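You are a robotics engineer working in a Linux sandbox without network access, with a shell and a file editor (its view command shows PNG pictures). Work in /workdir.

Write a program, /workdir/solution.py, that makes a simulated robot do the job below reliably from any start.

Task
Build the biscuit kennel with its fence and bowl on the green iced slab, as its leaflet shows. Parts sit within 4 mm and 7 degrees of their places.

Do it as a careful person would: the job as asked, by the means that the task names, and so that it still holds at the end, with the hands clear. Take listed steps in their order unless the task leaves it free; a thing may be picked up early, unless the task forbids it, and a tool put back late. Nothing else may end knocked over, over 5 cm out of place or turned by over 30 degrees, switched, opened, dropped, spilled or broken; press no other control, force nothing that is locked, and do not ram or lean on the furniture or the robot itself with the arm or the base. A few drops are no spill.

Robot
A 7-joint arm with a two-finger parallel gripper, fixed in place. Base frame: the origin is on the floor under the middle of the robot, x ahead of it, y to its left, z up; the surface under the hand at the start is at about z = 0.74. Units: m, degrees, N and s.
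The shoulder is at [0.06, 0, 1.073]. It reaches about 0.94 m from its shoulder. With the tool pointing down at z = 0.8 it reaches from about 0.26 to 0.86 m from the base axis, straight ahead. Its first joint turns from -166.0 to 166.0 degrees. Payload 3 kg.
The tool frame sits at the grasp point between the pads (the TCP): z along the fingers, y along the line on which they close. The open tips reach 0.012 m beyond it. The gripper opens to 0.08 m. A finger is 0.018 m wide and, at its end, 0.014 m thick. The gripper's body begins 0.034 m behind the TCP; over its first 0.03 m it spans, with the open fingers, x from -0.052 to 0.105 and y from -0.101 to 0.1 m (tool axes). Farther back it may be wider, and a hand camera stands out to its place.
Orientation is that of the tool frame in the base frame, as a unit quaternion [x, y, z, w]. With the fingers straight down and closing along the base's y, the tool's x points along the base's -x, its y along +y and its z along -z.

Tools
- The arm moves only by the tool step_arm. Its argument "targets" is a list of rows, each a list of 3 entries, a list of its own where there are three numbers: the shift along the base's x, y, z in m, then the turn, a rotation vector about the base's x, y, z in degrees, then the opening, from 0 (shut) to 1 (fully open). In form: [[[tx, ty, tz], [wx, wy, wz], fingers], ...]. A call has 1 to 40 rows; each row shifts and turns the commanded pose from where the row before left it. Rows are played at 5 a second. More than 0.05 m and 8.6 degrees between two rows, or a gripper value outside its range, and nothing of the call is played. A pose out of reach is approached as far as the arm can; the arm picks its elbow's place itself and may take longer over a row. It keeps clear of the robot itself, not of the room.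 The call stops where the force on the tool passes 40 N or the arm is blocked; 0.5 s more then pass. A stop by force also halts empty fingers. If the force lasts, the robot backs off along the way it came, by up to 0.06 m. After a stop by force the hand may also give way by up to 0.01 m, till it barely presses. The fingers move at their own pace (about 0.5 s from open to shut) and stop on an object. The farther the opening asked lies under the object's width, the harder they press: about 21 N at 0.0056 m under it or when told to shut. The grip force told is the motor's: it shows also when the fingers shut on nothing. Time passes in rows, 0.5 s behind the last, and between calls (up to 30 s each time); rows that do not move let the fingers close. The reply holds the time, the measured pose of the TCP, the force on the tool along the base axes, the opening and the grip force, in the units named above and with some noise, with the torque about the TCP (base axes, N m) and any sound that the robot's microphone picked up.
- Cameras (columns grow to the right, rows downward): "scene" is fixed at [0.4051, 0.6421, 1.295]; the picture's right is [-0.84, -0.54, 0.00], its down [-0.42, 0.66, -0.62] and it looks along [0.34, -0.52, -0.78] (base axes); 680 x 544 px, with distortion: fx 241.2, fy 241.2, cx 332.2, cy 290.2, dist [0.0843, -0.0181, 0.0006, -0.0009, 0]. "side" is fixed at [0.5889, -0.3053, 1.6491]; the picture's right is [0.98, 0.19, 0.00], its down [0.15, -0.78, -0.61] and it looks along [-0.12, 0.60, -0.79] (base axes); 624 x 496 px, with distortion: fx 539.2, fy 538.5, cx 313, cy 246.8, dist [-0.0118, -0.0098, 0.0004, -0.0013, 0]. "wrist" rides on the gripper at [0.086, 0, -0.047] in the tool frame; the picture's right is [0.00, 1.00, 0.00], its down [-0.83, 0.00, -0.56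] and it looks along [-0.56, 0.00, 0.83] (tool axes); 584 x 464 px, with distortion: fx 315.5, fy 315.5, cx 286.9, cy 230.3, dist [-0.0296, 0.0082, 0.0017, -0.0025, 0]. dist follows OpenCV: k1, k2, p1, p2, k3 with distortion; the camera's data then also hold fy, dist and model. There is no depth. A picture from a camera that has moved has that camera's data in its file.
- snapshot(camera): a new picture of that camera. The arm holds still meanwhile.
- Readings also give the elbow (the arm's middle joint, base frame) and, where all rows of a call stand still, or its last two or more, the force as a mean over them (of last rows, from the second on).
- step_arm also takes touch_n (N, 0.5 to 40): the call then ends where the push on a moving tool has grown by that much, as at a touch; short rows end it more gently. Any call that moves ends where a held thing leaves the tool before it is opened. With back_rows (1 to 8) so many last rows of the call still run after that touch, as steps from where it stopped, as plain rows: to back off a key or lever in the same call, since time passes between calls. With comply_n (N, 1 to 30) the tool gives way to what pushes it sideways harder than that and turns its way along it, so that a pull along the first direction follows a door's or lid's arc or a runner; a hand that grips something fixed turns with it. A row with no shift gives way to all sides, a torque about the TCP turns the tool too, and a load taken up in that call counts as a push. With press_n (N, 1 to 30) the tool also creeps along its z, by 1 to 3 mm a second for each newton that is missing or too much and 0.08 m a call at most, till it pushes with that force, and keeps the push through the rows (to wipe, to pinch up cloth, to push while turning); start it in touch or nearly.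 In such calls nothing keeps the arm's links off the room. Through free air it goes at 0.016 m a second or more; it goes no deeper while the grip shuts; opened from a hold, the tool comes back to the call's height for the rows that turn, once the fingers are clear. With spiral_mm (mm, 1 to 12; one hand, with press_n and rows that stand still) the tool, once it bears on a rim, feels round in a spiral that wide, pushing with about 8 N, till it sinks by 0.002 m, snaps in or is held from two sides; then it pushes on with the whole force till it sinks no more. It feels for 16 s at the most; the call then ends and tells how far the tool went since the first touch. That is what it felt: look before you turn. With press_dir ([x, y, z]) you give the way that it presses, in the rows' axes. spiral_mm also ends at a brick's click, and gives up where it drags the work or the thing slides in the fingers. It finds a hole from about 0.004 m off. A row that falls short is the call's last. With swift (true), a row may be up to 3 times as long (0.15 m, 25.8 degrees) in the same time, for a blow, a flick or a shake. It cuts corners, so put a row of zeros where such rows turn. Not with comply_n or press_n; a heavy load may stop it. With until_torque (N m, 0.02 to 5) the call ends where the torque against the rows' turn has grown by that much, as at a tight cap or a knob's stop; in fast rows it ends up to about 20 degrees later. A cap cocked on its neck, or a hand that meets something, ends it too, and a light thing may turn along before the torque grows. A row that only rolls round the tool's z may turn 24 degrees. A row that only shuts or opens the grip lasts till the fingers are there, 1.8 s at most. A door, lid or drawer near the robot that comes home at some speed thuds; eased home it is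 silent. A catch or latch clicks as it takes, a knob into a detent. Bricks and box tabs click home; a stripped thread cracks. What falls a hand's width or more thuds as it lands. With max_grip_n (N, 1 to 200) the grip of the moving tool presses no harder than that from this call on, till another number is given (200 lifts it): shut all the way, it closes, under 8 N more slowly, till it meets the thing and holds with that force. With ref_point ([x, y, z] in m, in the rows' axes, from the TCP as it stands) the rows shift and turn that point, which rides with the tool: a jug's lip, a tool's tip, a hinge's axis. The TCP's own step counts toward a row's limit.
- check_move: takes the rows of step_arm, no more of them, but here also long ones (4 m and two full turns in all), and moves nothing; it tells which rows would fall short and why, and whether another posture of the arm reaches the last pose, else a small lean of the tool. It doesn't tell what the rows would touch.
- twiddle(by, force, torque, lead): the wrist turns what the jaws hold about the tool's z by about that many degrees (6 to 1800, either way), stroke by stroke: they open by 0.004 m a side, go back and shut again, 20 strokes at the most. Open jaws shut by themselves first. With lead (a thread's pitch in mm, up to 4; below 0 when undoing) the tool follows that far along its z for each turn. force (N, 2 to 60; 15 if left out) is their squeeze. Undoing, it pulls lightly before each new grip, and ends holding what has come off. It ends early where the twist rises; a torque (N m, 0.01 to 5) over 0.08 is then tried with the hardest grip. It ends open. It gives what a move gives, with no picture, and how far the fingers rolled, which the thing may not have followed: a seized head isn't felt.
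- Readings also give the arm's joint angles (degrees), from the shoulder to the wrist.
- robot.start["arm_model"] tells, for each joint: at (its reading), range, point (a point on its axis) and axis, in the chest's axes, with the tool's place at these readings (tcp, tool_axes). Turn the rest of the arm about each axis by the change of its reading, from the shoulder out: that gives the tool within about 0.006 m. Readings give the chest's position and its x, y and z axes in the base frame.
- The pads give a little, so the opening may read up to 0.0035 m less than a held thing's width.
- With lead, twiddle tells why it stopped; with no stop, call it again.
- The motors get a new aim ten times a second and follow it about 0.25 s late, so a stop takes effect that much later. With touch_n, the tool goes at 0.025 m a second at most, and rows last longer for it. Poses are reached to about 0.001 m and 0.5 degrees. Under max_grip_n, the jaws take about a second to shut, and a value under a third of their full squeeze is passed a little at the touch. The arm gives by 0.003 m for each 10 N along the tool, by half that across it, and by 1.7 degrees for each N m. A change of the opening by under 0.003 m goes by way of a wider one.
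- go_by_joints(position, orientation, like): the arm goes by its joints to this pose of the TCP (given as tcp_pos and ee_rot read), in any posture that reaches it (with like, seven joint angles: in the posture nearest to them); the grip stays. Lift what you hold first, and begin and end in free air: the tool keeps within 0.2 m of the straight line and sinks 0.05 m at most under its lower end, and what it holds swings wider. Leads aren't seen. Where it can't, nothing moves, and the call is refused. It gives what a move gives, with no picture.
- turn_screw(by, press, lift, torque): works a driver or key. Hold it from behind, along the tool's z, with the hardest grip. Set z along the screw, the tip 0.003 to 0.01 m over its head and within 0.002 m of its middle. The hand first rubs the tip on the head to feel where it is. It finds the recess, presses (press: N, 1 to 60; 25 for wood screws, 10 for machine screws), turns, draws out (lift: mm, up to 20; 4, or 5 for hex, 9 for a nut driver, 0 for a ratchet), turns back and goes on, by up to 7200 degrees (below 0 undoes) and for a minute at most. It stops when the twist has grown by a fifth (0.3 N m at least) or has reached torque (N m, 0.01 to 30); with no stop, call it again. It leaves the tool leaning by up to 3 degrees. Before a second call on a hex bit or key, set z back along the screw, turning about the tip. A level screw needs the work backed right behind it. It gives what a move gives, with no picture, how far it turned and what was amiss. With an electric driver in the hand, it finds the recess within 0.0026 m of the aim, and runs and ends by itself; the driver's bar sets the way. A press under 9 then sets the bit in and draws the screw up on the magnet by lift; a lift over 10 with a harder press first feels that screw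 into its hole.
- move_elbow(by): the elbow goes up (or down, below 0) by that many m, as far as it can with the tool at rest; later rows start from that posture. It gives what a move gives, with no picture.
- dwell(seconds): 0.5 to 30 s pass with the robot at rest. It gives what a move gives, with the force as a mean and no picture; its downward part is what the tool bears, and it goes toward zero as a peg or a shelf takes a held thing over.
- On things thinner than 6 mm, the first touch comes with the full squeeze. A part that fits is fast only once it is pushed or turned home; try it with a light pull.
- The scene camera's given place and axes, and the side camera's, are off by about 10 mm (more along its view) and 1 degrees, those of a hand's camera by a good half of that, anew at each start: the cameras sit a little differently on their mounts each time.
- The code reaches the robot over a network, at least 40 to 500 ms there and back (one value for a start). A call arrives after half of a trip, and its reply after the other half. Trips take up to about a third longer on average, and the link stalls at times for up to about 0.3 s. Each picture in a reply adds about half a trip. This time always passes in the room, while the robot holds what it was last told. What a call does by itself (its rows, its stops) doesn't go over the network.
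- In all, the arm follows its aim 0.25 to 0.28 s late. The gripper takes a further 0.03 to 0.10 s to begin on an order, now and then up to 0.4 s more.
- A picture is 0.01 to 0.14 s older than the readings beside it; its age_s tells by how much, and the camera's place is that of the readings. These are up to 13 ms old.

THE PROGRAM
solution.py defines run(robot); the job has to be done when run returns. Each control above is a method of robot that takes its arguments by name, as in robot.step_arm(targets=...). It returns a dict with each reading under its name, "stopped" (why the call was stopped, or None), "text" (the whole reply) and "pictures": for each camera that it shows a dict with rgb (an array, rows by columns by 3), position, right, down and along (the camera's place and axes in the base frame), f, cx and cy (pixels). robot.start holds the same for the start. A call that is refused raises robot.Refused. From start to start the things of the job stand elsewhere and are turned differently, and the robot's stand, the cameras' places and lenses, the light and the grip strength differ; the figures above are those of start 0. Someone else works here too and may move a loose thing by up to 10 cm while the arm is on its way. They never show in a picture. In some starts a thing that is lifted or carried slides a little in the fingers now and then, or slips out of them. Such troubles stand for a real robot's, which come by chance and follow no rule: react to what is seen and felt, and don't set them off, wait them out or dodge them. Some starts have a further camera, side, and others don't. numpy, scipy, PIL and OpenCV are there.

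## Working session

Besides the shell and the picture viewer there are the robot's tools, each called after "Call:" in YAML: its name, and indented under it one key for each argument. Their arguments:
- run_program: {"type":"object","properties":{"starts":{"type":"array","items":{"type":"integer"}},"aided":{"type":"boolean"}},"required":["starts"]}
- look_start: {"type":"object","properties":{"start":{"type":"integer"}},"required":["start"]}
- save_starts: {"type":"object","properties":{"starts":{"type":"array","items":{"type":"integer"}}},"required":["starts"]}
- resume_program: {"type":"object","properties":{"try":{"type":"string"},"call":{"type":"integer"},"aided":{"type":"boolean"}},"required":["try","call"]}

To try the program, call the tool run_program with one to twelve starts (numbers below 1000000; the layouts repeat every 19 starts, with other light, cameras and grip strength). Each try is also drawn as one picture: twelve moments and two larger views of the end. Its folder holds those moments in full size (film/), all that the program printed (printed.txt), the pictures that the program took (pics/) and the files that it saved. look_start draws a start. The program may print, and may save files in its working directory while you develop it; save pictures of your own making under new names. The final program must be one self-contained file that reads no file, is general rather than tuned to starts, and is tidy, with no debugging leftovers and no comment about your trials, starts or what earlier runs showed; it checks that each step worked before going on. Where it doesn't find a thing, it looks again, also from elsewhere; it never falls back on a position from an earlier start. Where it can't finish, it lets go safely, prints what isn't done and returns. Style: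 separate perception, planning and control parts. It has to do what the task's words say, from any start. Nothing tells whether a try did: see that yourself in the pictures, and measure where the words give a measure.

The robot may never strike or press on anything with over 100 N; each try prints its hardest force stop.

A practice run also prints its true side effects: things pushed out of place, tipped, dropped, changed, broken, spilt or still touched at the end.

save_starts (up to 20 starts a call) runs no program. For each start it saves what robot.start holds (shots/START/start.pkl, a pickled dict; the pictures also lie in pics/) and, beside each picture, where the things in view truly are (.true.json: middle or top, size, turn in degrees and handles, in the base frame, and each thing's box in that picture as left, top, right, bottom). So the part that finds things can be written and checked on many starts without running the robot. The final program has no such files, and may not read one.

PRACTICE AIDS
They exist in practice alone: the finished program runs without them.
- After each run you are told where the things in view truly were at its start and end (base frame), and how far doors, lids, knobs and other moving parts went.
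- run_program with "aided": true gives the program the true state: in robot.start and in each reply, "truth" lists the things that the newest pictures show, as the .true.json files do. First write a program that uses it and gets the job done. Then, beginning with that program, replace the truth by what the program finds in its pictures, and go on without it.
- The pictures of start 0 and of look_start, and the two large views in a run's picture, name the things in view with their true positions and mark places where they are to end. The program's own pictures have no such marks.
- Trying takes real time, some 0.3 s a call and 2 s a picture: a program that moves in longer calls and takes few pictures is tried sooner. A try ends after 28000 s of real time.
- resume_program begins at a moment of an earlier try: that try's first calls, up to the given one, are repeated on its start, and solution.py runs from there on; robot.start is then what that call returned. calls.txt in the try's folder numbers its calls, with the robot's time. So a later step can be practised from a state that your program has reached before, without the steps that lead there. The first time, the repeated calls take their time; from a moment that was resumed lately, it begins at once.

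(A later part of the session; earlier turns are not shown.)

View /workdir/dev/a.png

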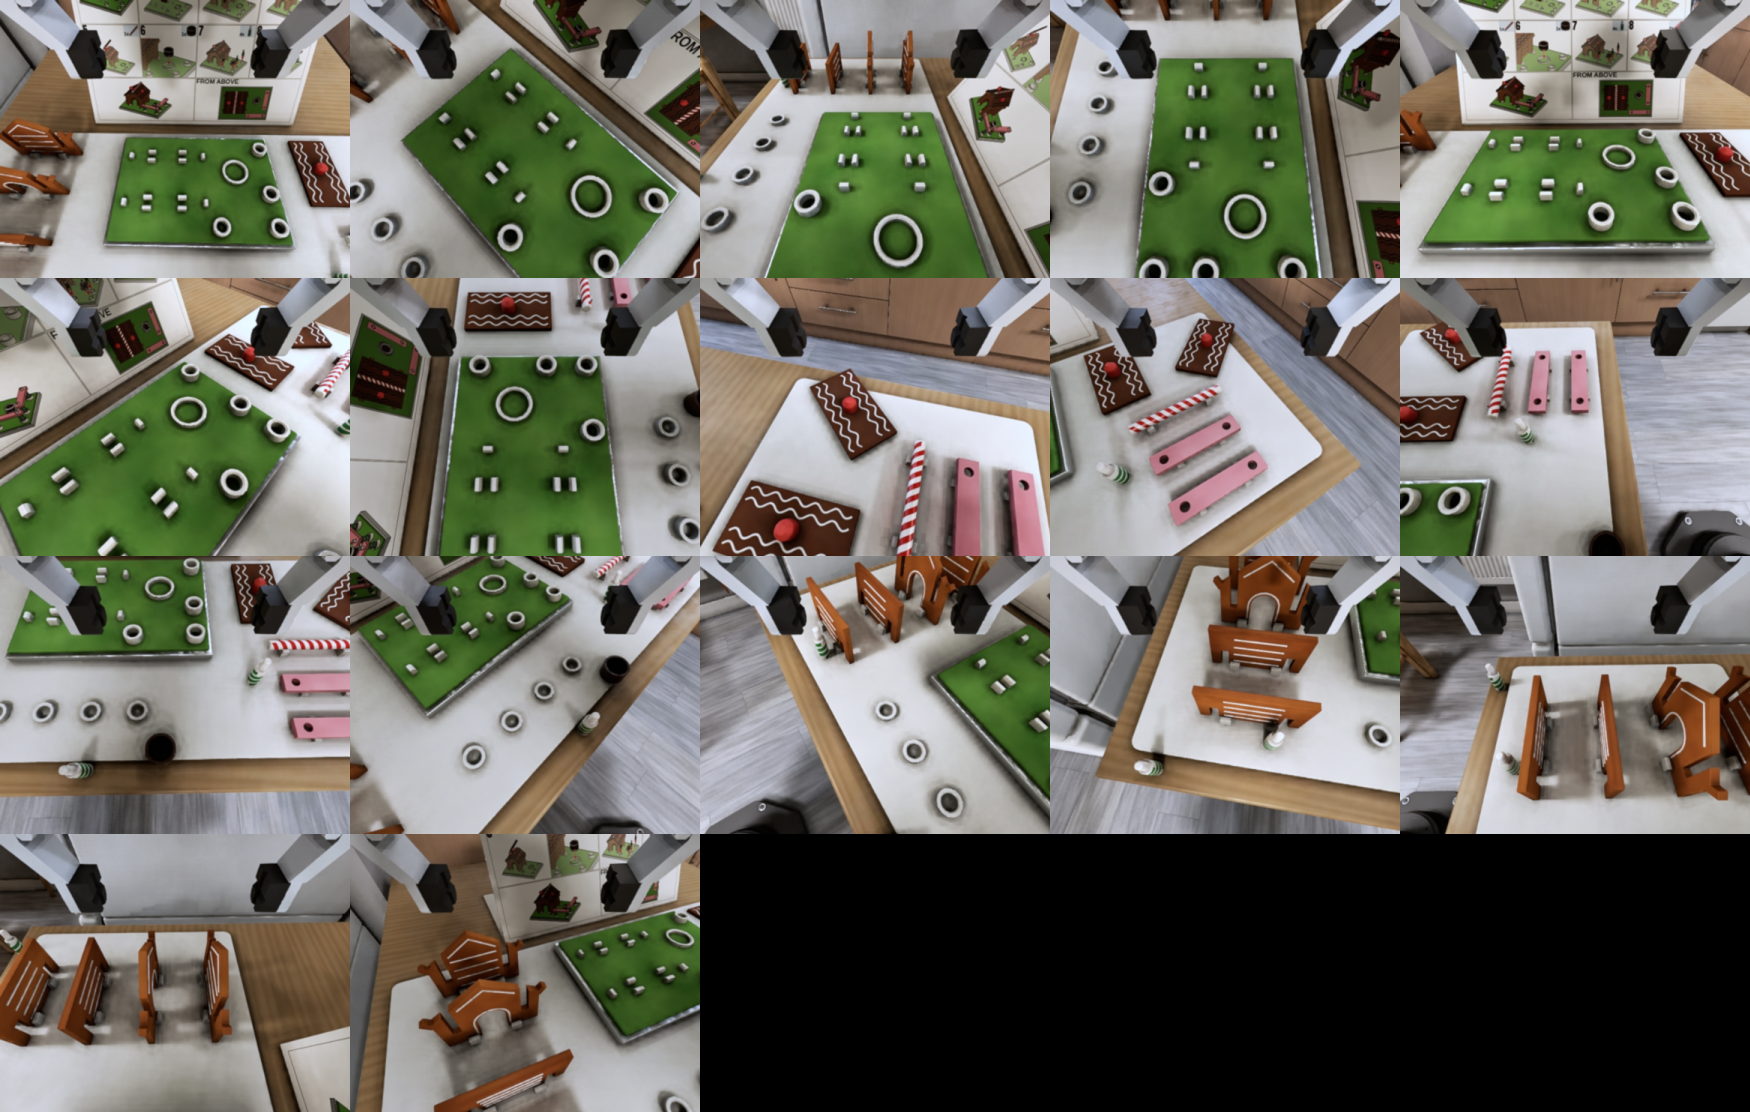

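View /workdir/dev/b.png

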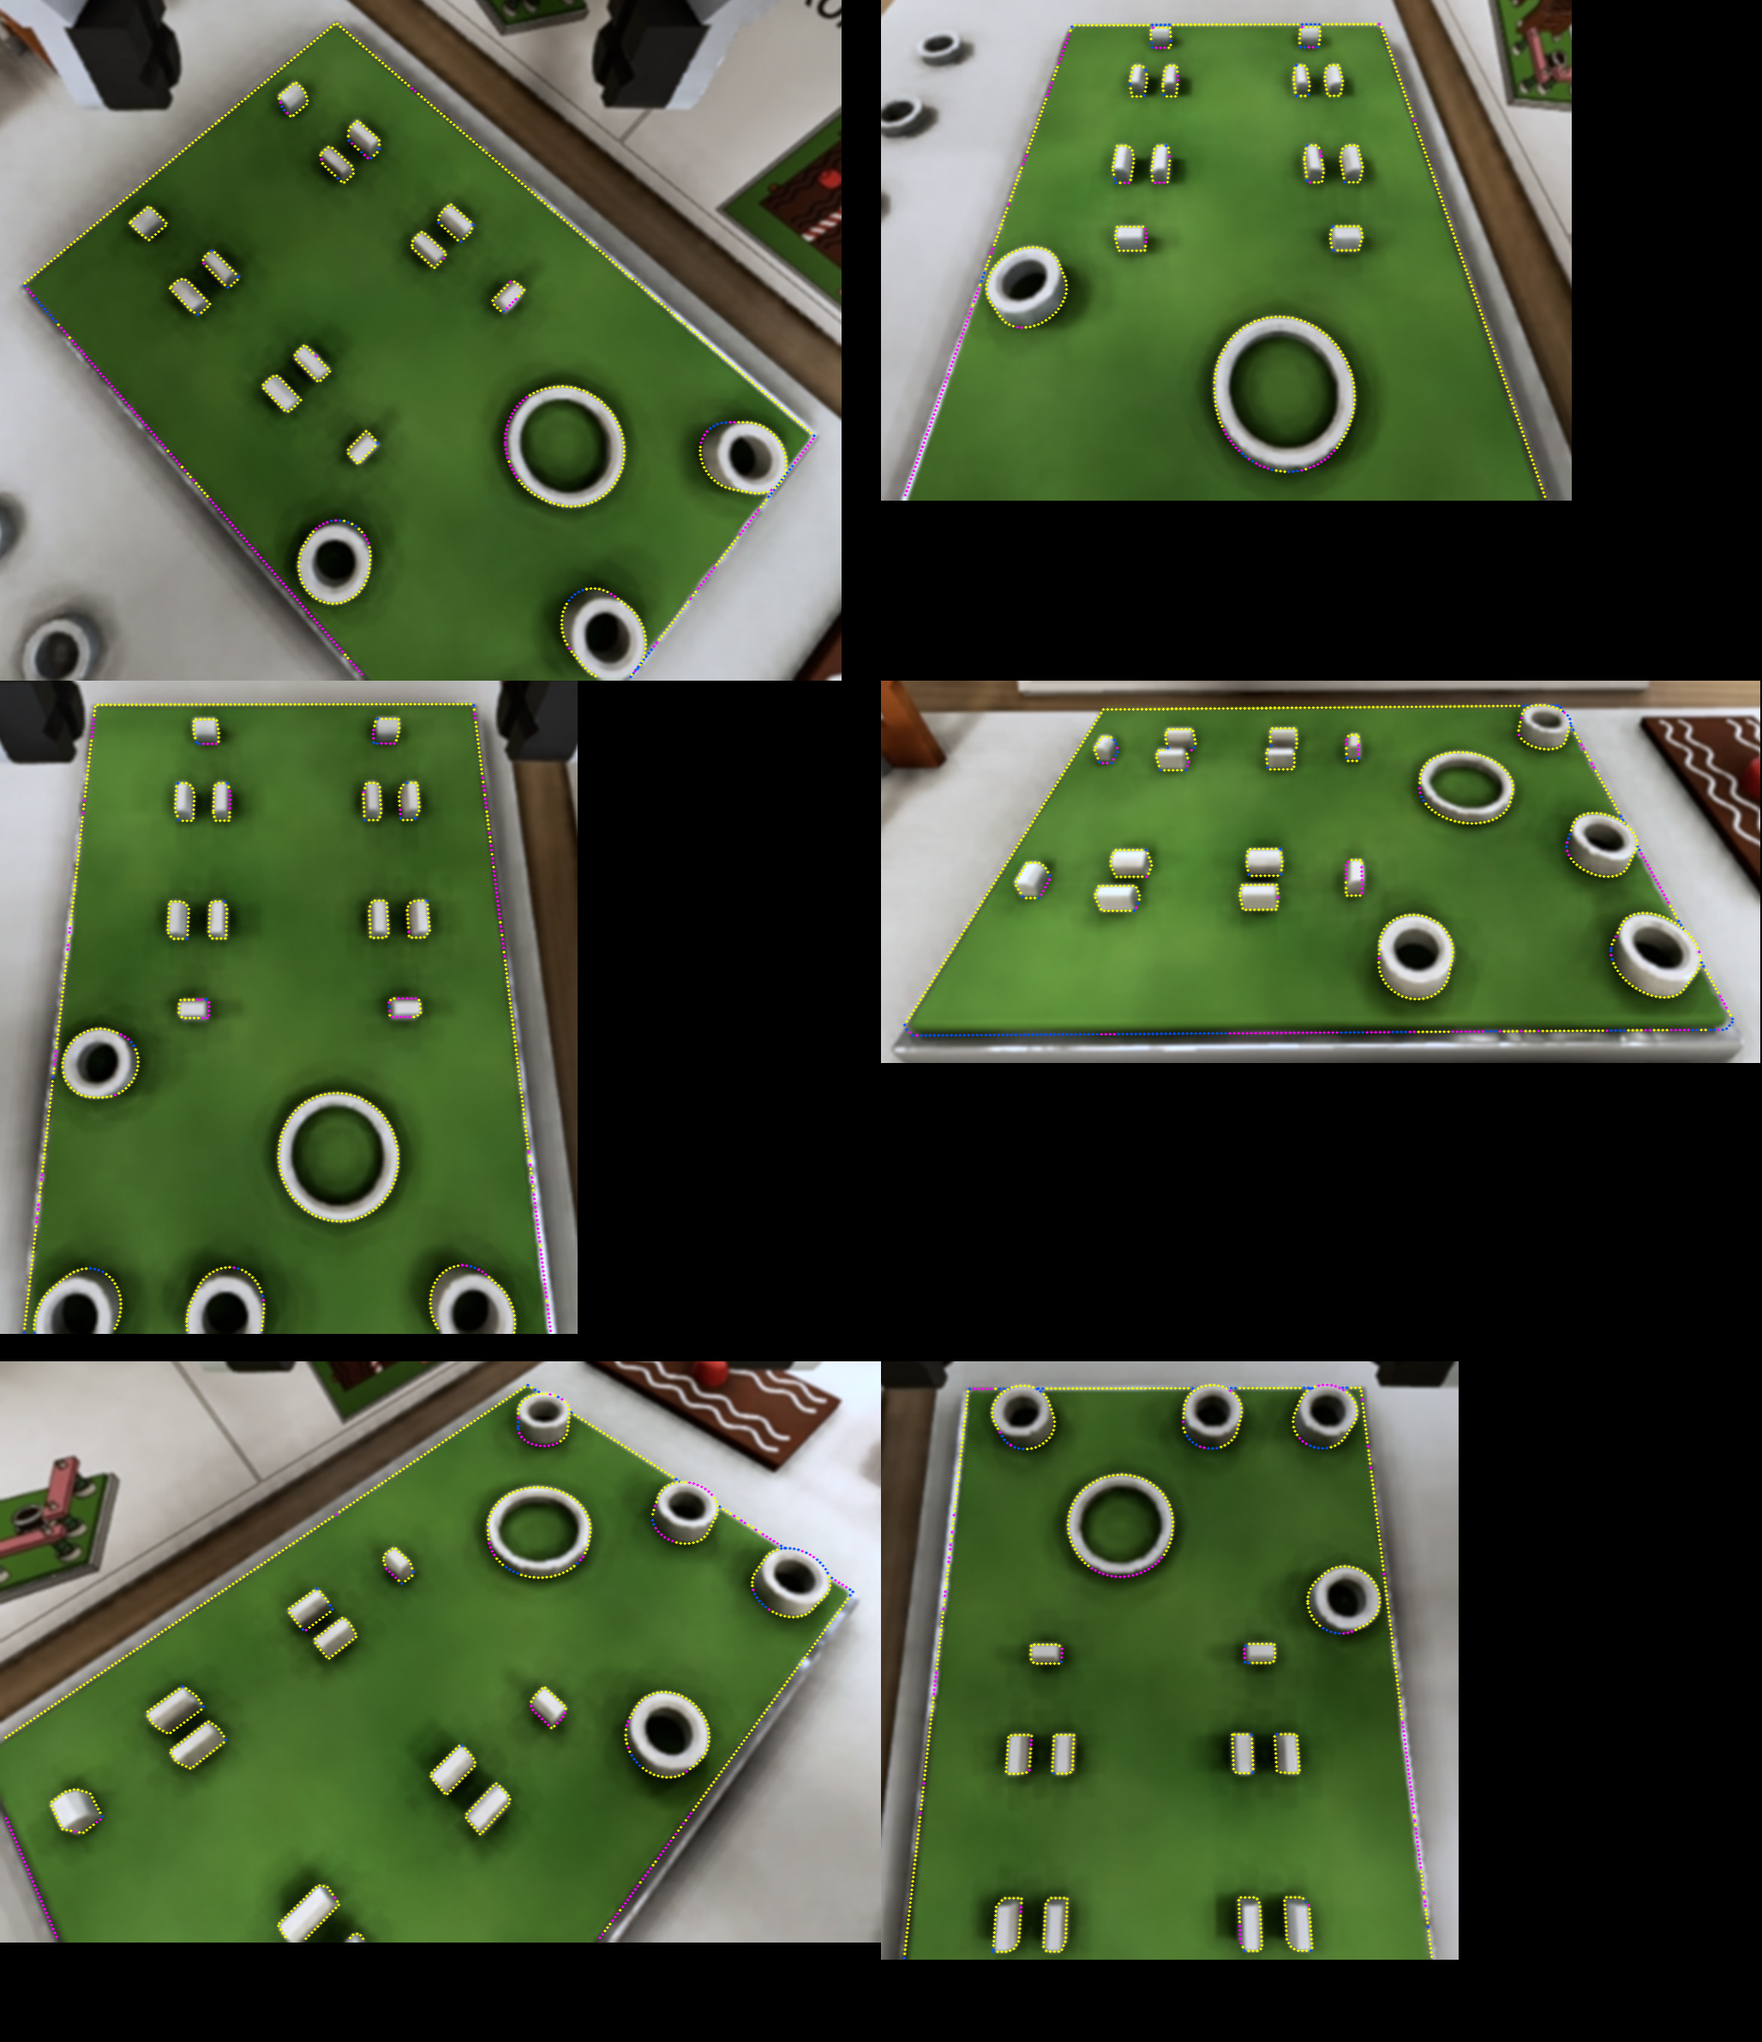

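```bash
cd /workdir; ls dev dev/src; wc -l dev/src/*; cat dev/build.sh; cat dev/src/00_head.py dev/src/10_kit.py
```

```text
dev:
a.png
b.png
ba.py
base.py
build.sh
collect.py
dbg.py
dims.py
e1.py
e2.py
e3.py
e4.py
e5.py
eng.py
geo.py
he0.npy
lib.py
mont.py
ov.py
q1.py
src
t1.py
t2.py
t3.py
t4.py
t5.py
t6.py
t7.py
t8.py

dev/src:
00_head.py
10_kit.py
20_perception.py
30_planning.py
40_control.py
50_job.py
  119 dev/src/00_head.py
  186 dev/src/10_kit.py
  378 dev/src/20_perception.py
  276 dev/src/30_planning.py
   71 dev/src/40_control.py
   83 dev/src/50_job.py
 1113 total
#!/bin/bash
cd /workdir; cat dev/src/[0-9]*.py "$@" > solution.py; python -c "import ast;ast.parse(open('/workdir/solution.py').read())"; wc -l solution.py
"""Builds the biscuit kennel, its bowl and its fence on the iced slab.

Lengths are in mm and angles in degrees, except in the calls to the robot.  Poses are 4 x 4 matrices.  Most work is
done in the board frame: the origin lies on the baking board under its middle, x runs along the board toward the
fence, y toward the leaflet and z up.  The file has five parts: geometry, the kit, perception, planning and control,
followed by the job itself.
"""
import itertools
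from dataclasses import dataclass, field
from functools import cache, cached_property

import cv2
import numpy as np
from scipy.spatial import ConvexHull
from scipy.spatial.transform import Rotation


class Trouble(Exception):
    """A step has not gone as planned."""


# ======================================================================================================================
# Geometry
# ======================================================================================================================

def move(x=0.0, y=0.0, z=0.0):
    pose = np.eye(4)
    pose[:3, 3] = x, y, z
    return pose


def turn(x=0.0, y=0.0, z=0.0):
    """The pose that turns by this rotation vector."""
    pose = np.eye(4)
    pose[:3, :3] = cv2.Rodrigues(np.radians([x, y, z]).astype(float))[0]
    return pose


def frame(axes, place):
    pose = move(*place)
    pose[:3, :3] = Rotation.from_matrix(axes).as_matrix()
    return pose


def inverse(pose):
    out = np.eye(4)
    out[:3, :3] = pose[:3, :3].T
    out[:3, 3] = -pose[:3, :3].T @ pose[:3, 3]
    return out


def apply(pose, points):
    return np.asarray(points, float) @ pose[:3, :3].T + pose[:3, 3]


def twist(six):
    return move(*six[:3]) @ turn(*six[3:])


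def rotation_vector(axes):
    return Rotation.from_matrix(axes).as_rotvec(degrees=True)


def difference(start, end):
    """Shift and rotation vector from one pose to another, in the axes that both are given in."""
    return np.r_[end[:3, 3] - start[:3, 3], rotation_vector(end[:3, :3] @ start[:3, :3].T)]


def length(vector):
    return float(np.linalg.norm(vector))


def unit(vector):
    return np.asarray(vector, float) / max(length(vector), 1e-12)


def bearing(vector):
    return float(np.degrees(np.arctan2(vector[1], vector[0])))


def angle_between(a, b):
    return float(np.degrees(np.arccos(np.clip(unit(a) @ unit(b), -1, 1))))


def wrap(angle):
    return (angle + 180) % 360 - 180


def box(x0, x1, y0, y1, z0, z1):
    return np.array(list(itertools.product((x0, x1), (y0, y1), (z0, z1))), float)


def prism(outline, half):
    """A convex outline in the xz plane, drawn out along y."""
    return np.array([(x, y, z) for x, z in outline for y in (-half, half)], float)


def lathe(profile, sides=32):
    """A convex (radius, height) profile, turned about z."""
    around = np.arange(sides) * 2 * np.pi / sides
    return np.array([(r * np.cos(a), r * np.sin(a), z) for r, z in profile for a in around])


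def mirrored(outline):
    return [(-x, z) for x, z in outline]


def lattice(low, high, spacing):
    """Evenly spread points in a box, its faces included."""
    axes = [np.linspace(a, b, int(np.ceil((b - a) / spacing)) + 1) for a, b in zip(low, high)]
    return np.stack(np.meshgrid(*axes, indexing='ij'), axis=-1).reshape(-1, len(axes))


def some(points, count):
    return points[np.random.default_rng(0).permutation(len(points))[:count]]


def ramp(value, zero, one):
    return np.clip((value - zero) / (one - zero), 0, 1)


# ======================================================================================================================
# The kit: shapes of the parts, of the slab and of the hand, and where the leaflet puts each part
# ======================================================================================================================

TABLE = -9.0                        # height of the table top
LAWN = 18.0                         # height of the slab's green icing
LAWN_MIDDLE, LAWN_SIZE = (0, 55), (260, 175)
KENNEL = move(-50, 60, LAWN)
SLOPE = 35.0                        # of the roof
SOCKETS = (32, -13), (112, -13), (112, 35), (112, 115)
BOWL_RING = 64, 73
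DOWN = np.diag([-1.0, 1.0, -1.0, 1.0])      # the tool pointing down, its camera looking along x


class Solid:
    """A convex piece of one colour.  Pieces of one group merge into a single outline."""

    def __init__(self, corners, colour='white', group=0):
        self.corners, self.colour, self.group = corners, colour, group
        self.planes = np.unique(ConvexHull(corners).equations.round(4), axis=0)
        self.middle = corners.mean(axis=0)
        self.radius = np.linalg.norm(corners - self.middle, axis=1).max()

    def distance(self, points):
        """How far outside the points are, at least; below zero inside."""
        return (points @ self.planes[:, :3].T + self.planes[:, 3]).max(axis=1)


@dataclass(eq=False)
class Kind:
    """A kind of thing.  The colour of its first solid is the one that it is known by."""
    name: str
    solids: list
    width: float = 0.0                                  # between the pads
    round: bool = False                                 # about its z axis
    flips: list = field(default_factory=list)           # other poses in which it looks and fits the same
    rests: list = field(default_factory=list)           # turns in which it can come to rest
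    entry: float = 0.0                                  # height over its seat at which it is clear of its neighbours

    def __post_init__(self):
        self.colour = self.solids[0].colour
        self.corners = np.vstack([solid.corners for solid in self.solids])
        self.low, self.high = self.corners.min(axis=0), self.corners.max(axis=0)
        self.middle, self.radius = (self.low + self.high) / 2, length(self.high - self.low) / 2

    def distance(self, points, colour=None):
        return np.min([s.distance(points) for s in self.solids if colour in (None, s.colour)], axis=0)

    @cached_property
    def cloud(self):
        """Points that cover its surface."""
        points = np.vstack([lattice(s.corners.min(axis=0), s.corners.max(axis=0), 4) for s in self.solids])
        return np.vstack([self.corners, points[abs(self.distance(points) + 1) < 1.1]])

    @cached_property
    def core(self):
        """Points inside its coloured body."""
        points = lattice(self.low + 1.5, self.high - 1.5, 2.5)
        return some(points[self.distance(points, self.colour) < -1], 120)

    @cached_property
    def halo(self):
        """Points a little way outside it."""
        points = lattice(self.low - 9, self.high + 9, 3)
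        return some(points[abs(self.distance(points) - 7) < 2], 160)


@dataclass(eq=False)
class Thing:
    kind: Kind
    pose: np.ndarray
    quality: float = 1.0            # how well the pictures bear the pose out, from 0 to 1

    @property
    def middle(self):
        return apply(self.pose, self.kind.middle)


def biscuit(outlines):
    """An upright biscuit from the convex pieces of its outline, each given for one side of its middle."""
    return [Solid(prism(side, 3.8), 'biscuit') for piece in outlines for side in (piece, mirrored(piece))]


def gable(arch):
    """A gable whose lower edge follows the arch from its middle to the slot for the side wall."""
    def top(x):
        return x, 99.8 - x * np.tan(np.radians(SLOPE))
    middle = [[a, b, top(b[0]), top(a[0])] for a, b in zip(arch, arch[1:]) if a[0] < b[0]]
    foot = [(35.2, 0.2), (44.8, 0.2), (44.8, 27.8), (35.2, 27.8)]
    leg = [(44.8, 0.2), (57.7, 0.2), top(57.7), top(44.8)]
    lip = [(51.8, 53.8), (57.2, 50.0), (66.4, 63.1), (61.0, 66.9)]
    return biscuit(middle + [foot, leg, lip])


def side_wall():
    return biscuit([[(0, 0.2), (33.2, 0.2), (35.2, 2.2), (35.2, 61.8), (0, 61.8)],
                    [(35.2, 29), (44.8, 29), (44.8, 61.8), (35.2, 61.8)],
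                    [(44.8, 2.2), (46.8, 0.2), (57.7, 0.2), (57.7, 61.8), (44.8, 61.8)]])


def slab():
    (x, y), (long, wide) = LAWN_MIDDLE, LAWN_SIZE
    solids = [Solid(box(x - long / 2, x + long / 2, y - wide / 2, y + wide / 2, LAWN - 6, LAWN), 'lawn')]
    icing = [lathe([(12, 0), (12, 11)]) + (*place, LAWN) for place in SOCKETS]
    icing.append(lathe([(21, 0), (21, 6)]) + (*BOWL_RING, LAWN))
    jaw = [(0, 0), (6, 0), (6, 9), (1.6, 9), (0, 6.8)]
    for row, side in itertools.product((-40, 40), (0, 180)):
        place = KENNEL @ move(y=row) @ turn(z=side)
        icing.append(apply(place @ move(x=58.8), prism(jaw, 4.9)))
        icing += [apply(place @ move(x=26.5) @ turn(z=way) @ move(x=4.8), prism(jaw, 6.3)) for way in (-90, 90)]
    return solids + [Solid(corners, group=1) for corners in icing]


def board():
    """The baking board with the low holders that the parts come in."""
    holders = [lathe([(12, 0), (12, 7)], 12) + (x, -111, 0) for x in (-100, -55, -10, 35)]
    holders += [box(-7, 7, 4.6, 11, 0, 10) * (1, side, 1) + (x, y, 0)
                for x in (-297, -243) for y in (-110, -35, 40, 115) for side in (-1, 1)]
    holders += [box(-4, 4, -16, 16, 0, 7) + (x, y, 0) for x in (230, 310) for y in (-135, -80, -25)]
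    return [Solid(corners) for corners in [box(-400, 400, -165, 165, TABLE, 0)] + holders]


ABOUT = turn(z=180)
UPRIGHT, ON_SIDE, ON_FACE, OVERTURNED = np.eye(4), turn(y=90), turn(x=90), turn(x=180)
PLATE = dict(width=8, flips=[ABOUT], rests=[UPRIGHT, ON_FACE])

CLOSED_GABLE = Kind('closed gable', gable([(0, 0.2), (35.2, 0.2)]), entry=14, **PLATE)
DOORWAY_GABLE = Kind('doorway gable', gable([(0, 51), (8.5, 48.7), (14.7, 42.5), (17, 34), (17, 0.2), (35.2, 0.2)]),
                     entry=14, **PLATE)
WALL = Kind('side wall', side_wall(), entry=82, **PLATE)
ROOF = Kind('roof', [Solid(box(-32.8, 32.8, -61.8, 61.8, 0.2, 6), 'cocoa'),
                     Solid(lathe([(8.9, 6), (8.9, 19), (4.3, 23.8)]), 'red', group=1)],
            width=18, flips=[ABOUT], rests=[UPRIGHT, turn(y=152.5)], entry=18)
STICK = Kind('ridge stick', [Solid(lathe([(5.9, -58), (5.9, 58)]), 'red'),
                             Solid(lathe([(5.9, 58), (5.9, 61.8)])), Solid(lathe([(5.9, -58), (5.9, -61.8)]))],
             width=12, round=True, flips=[OVERTURNED], rests=[ON_SIDE], entry=14)
BOWL = Kind('bowl', [Solid(lathe([(15, 0.2), (15.8, 1.2), (15.8, 18)]), 'carob')],
            width=32, round=True, rests=[UPRIGHT, ON_SIDE], entry=14)
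POST = Kind('post', [Solid(lathe([(6.9, 4), (6.9, 29)]), 'mint'),
                     Solid(lathe([(5.3, 0.1), (6.9, 2), (6.9, 4)])), Solid(lathe([(6.9, 29), (6.9, 33.6)])),
                     Solid(lathe([(3.9, 33.6), (3.9, 47.8), (2.2, 50)]))],
            width=14, round=True, rests=[UPRIGHT, ON_SIDE], entry=22)
RAIL = Kind('rail', [Solid(box(-53.8, 53.8, -10.8, 10.8, -3.8, 3.8), 'pink')],
            width=22, flips=[ABOUT, OVERTURNED, ABOUT @ OVERTURNED], rests=[UPRIGHT, ON_FACE], entry=22)

SLAB = Thing(Kind('slab', slab()), np.eye(4))
BOARD = Thing(Kind('board', board()), np.eye(4))
FINGER = Kind('finger', [Solid(box(-10, 10, 0, 14.5, -8, 12.5)),
                         Solid(np.vstack([box(-10, 10, 3, 15, -1, 0), box(-12, 12, 8, 29, -60, -22)]))])


def fingers(tool, opening):
    return [Thing(FINGER, tool @ side @ move(y=opening / 2)) for side in (UPRIGHT, ABOUT)]


def ground(x, y):
    """The height of what lies under these places: table, board or slab."""
    on_board = (abs(x) <= 400) & (abs(y) <= 165)
    on_slab = (abs(x - LAWN_MIDDLE[0]) <= LAWN_SIZE[0] / 2 + 5) & (abs(y - LAWN_MIDDLE[1]) <= LAWN_SIZE[1] / 2 + 5)
    return np.where(on_slab, LAWN, np.where(on_board, 0.0, TABLE))


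@dataclass(eq=False)
class Seat:
    name: str
    kind: Kind
    pose: np.ndarray
    thing: Thing = None             # the part that has been seen to sit there


def leaflet():
    """The places of all parts, in the leaflet's order."""
    ridge = KENNEL @ move(z=100)
    return [Seat('back gable', CLOSED_GABLE, KENNEL @ move(y=40)),
            Seat('front gable', DOORWAY_GABLE, KENNEL @ move(y=-40)),
            Seat('right wall', WALL, KENNEL @ move(x=40) @ turn(z=90)),
            Seat('left wall', WALL, KENNEL @ move(x=-40) @ turn(z=90)),
            Seat('left roof', ROOF, ridge @ turn(y=-SLOPE) @ move(x=-34.6)),
            Seat('right roof', ROOF, ridge @ turn(y=SLOPE) @ move(x=34.6)),
            Seat('ridge stick', STICK, ridge @ move(z=6.3) @ turn(z=90) @ ON_SIDE),
            Seat('bowl', BOWL, move(*BOWL_RING, LAWN)),
            *(Seat(f'post {n + 1}', POST, move(*place, LAWN)) for n, place in enumerate(SOCKETS)),
            Seat('side rail', RAIL, move(112, 75, LAWN + 38) @ turn(z=90)),
            Seat('front rail', RAIL, move(72, -13, LAWN + 38))]
```

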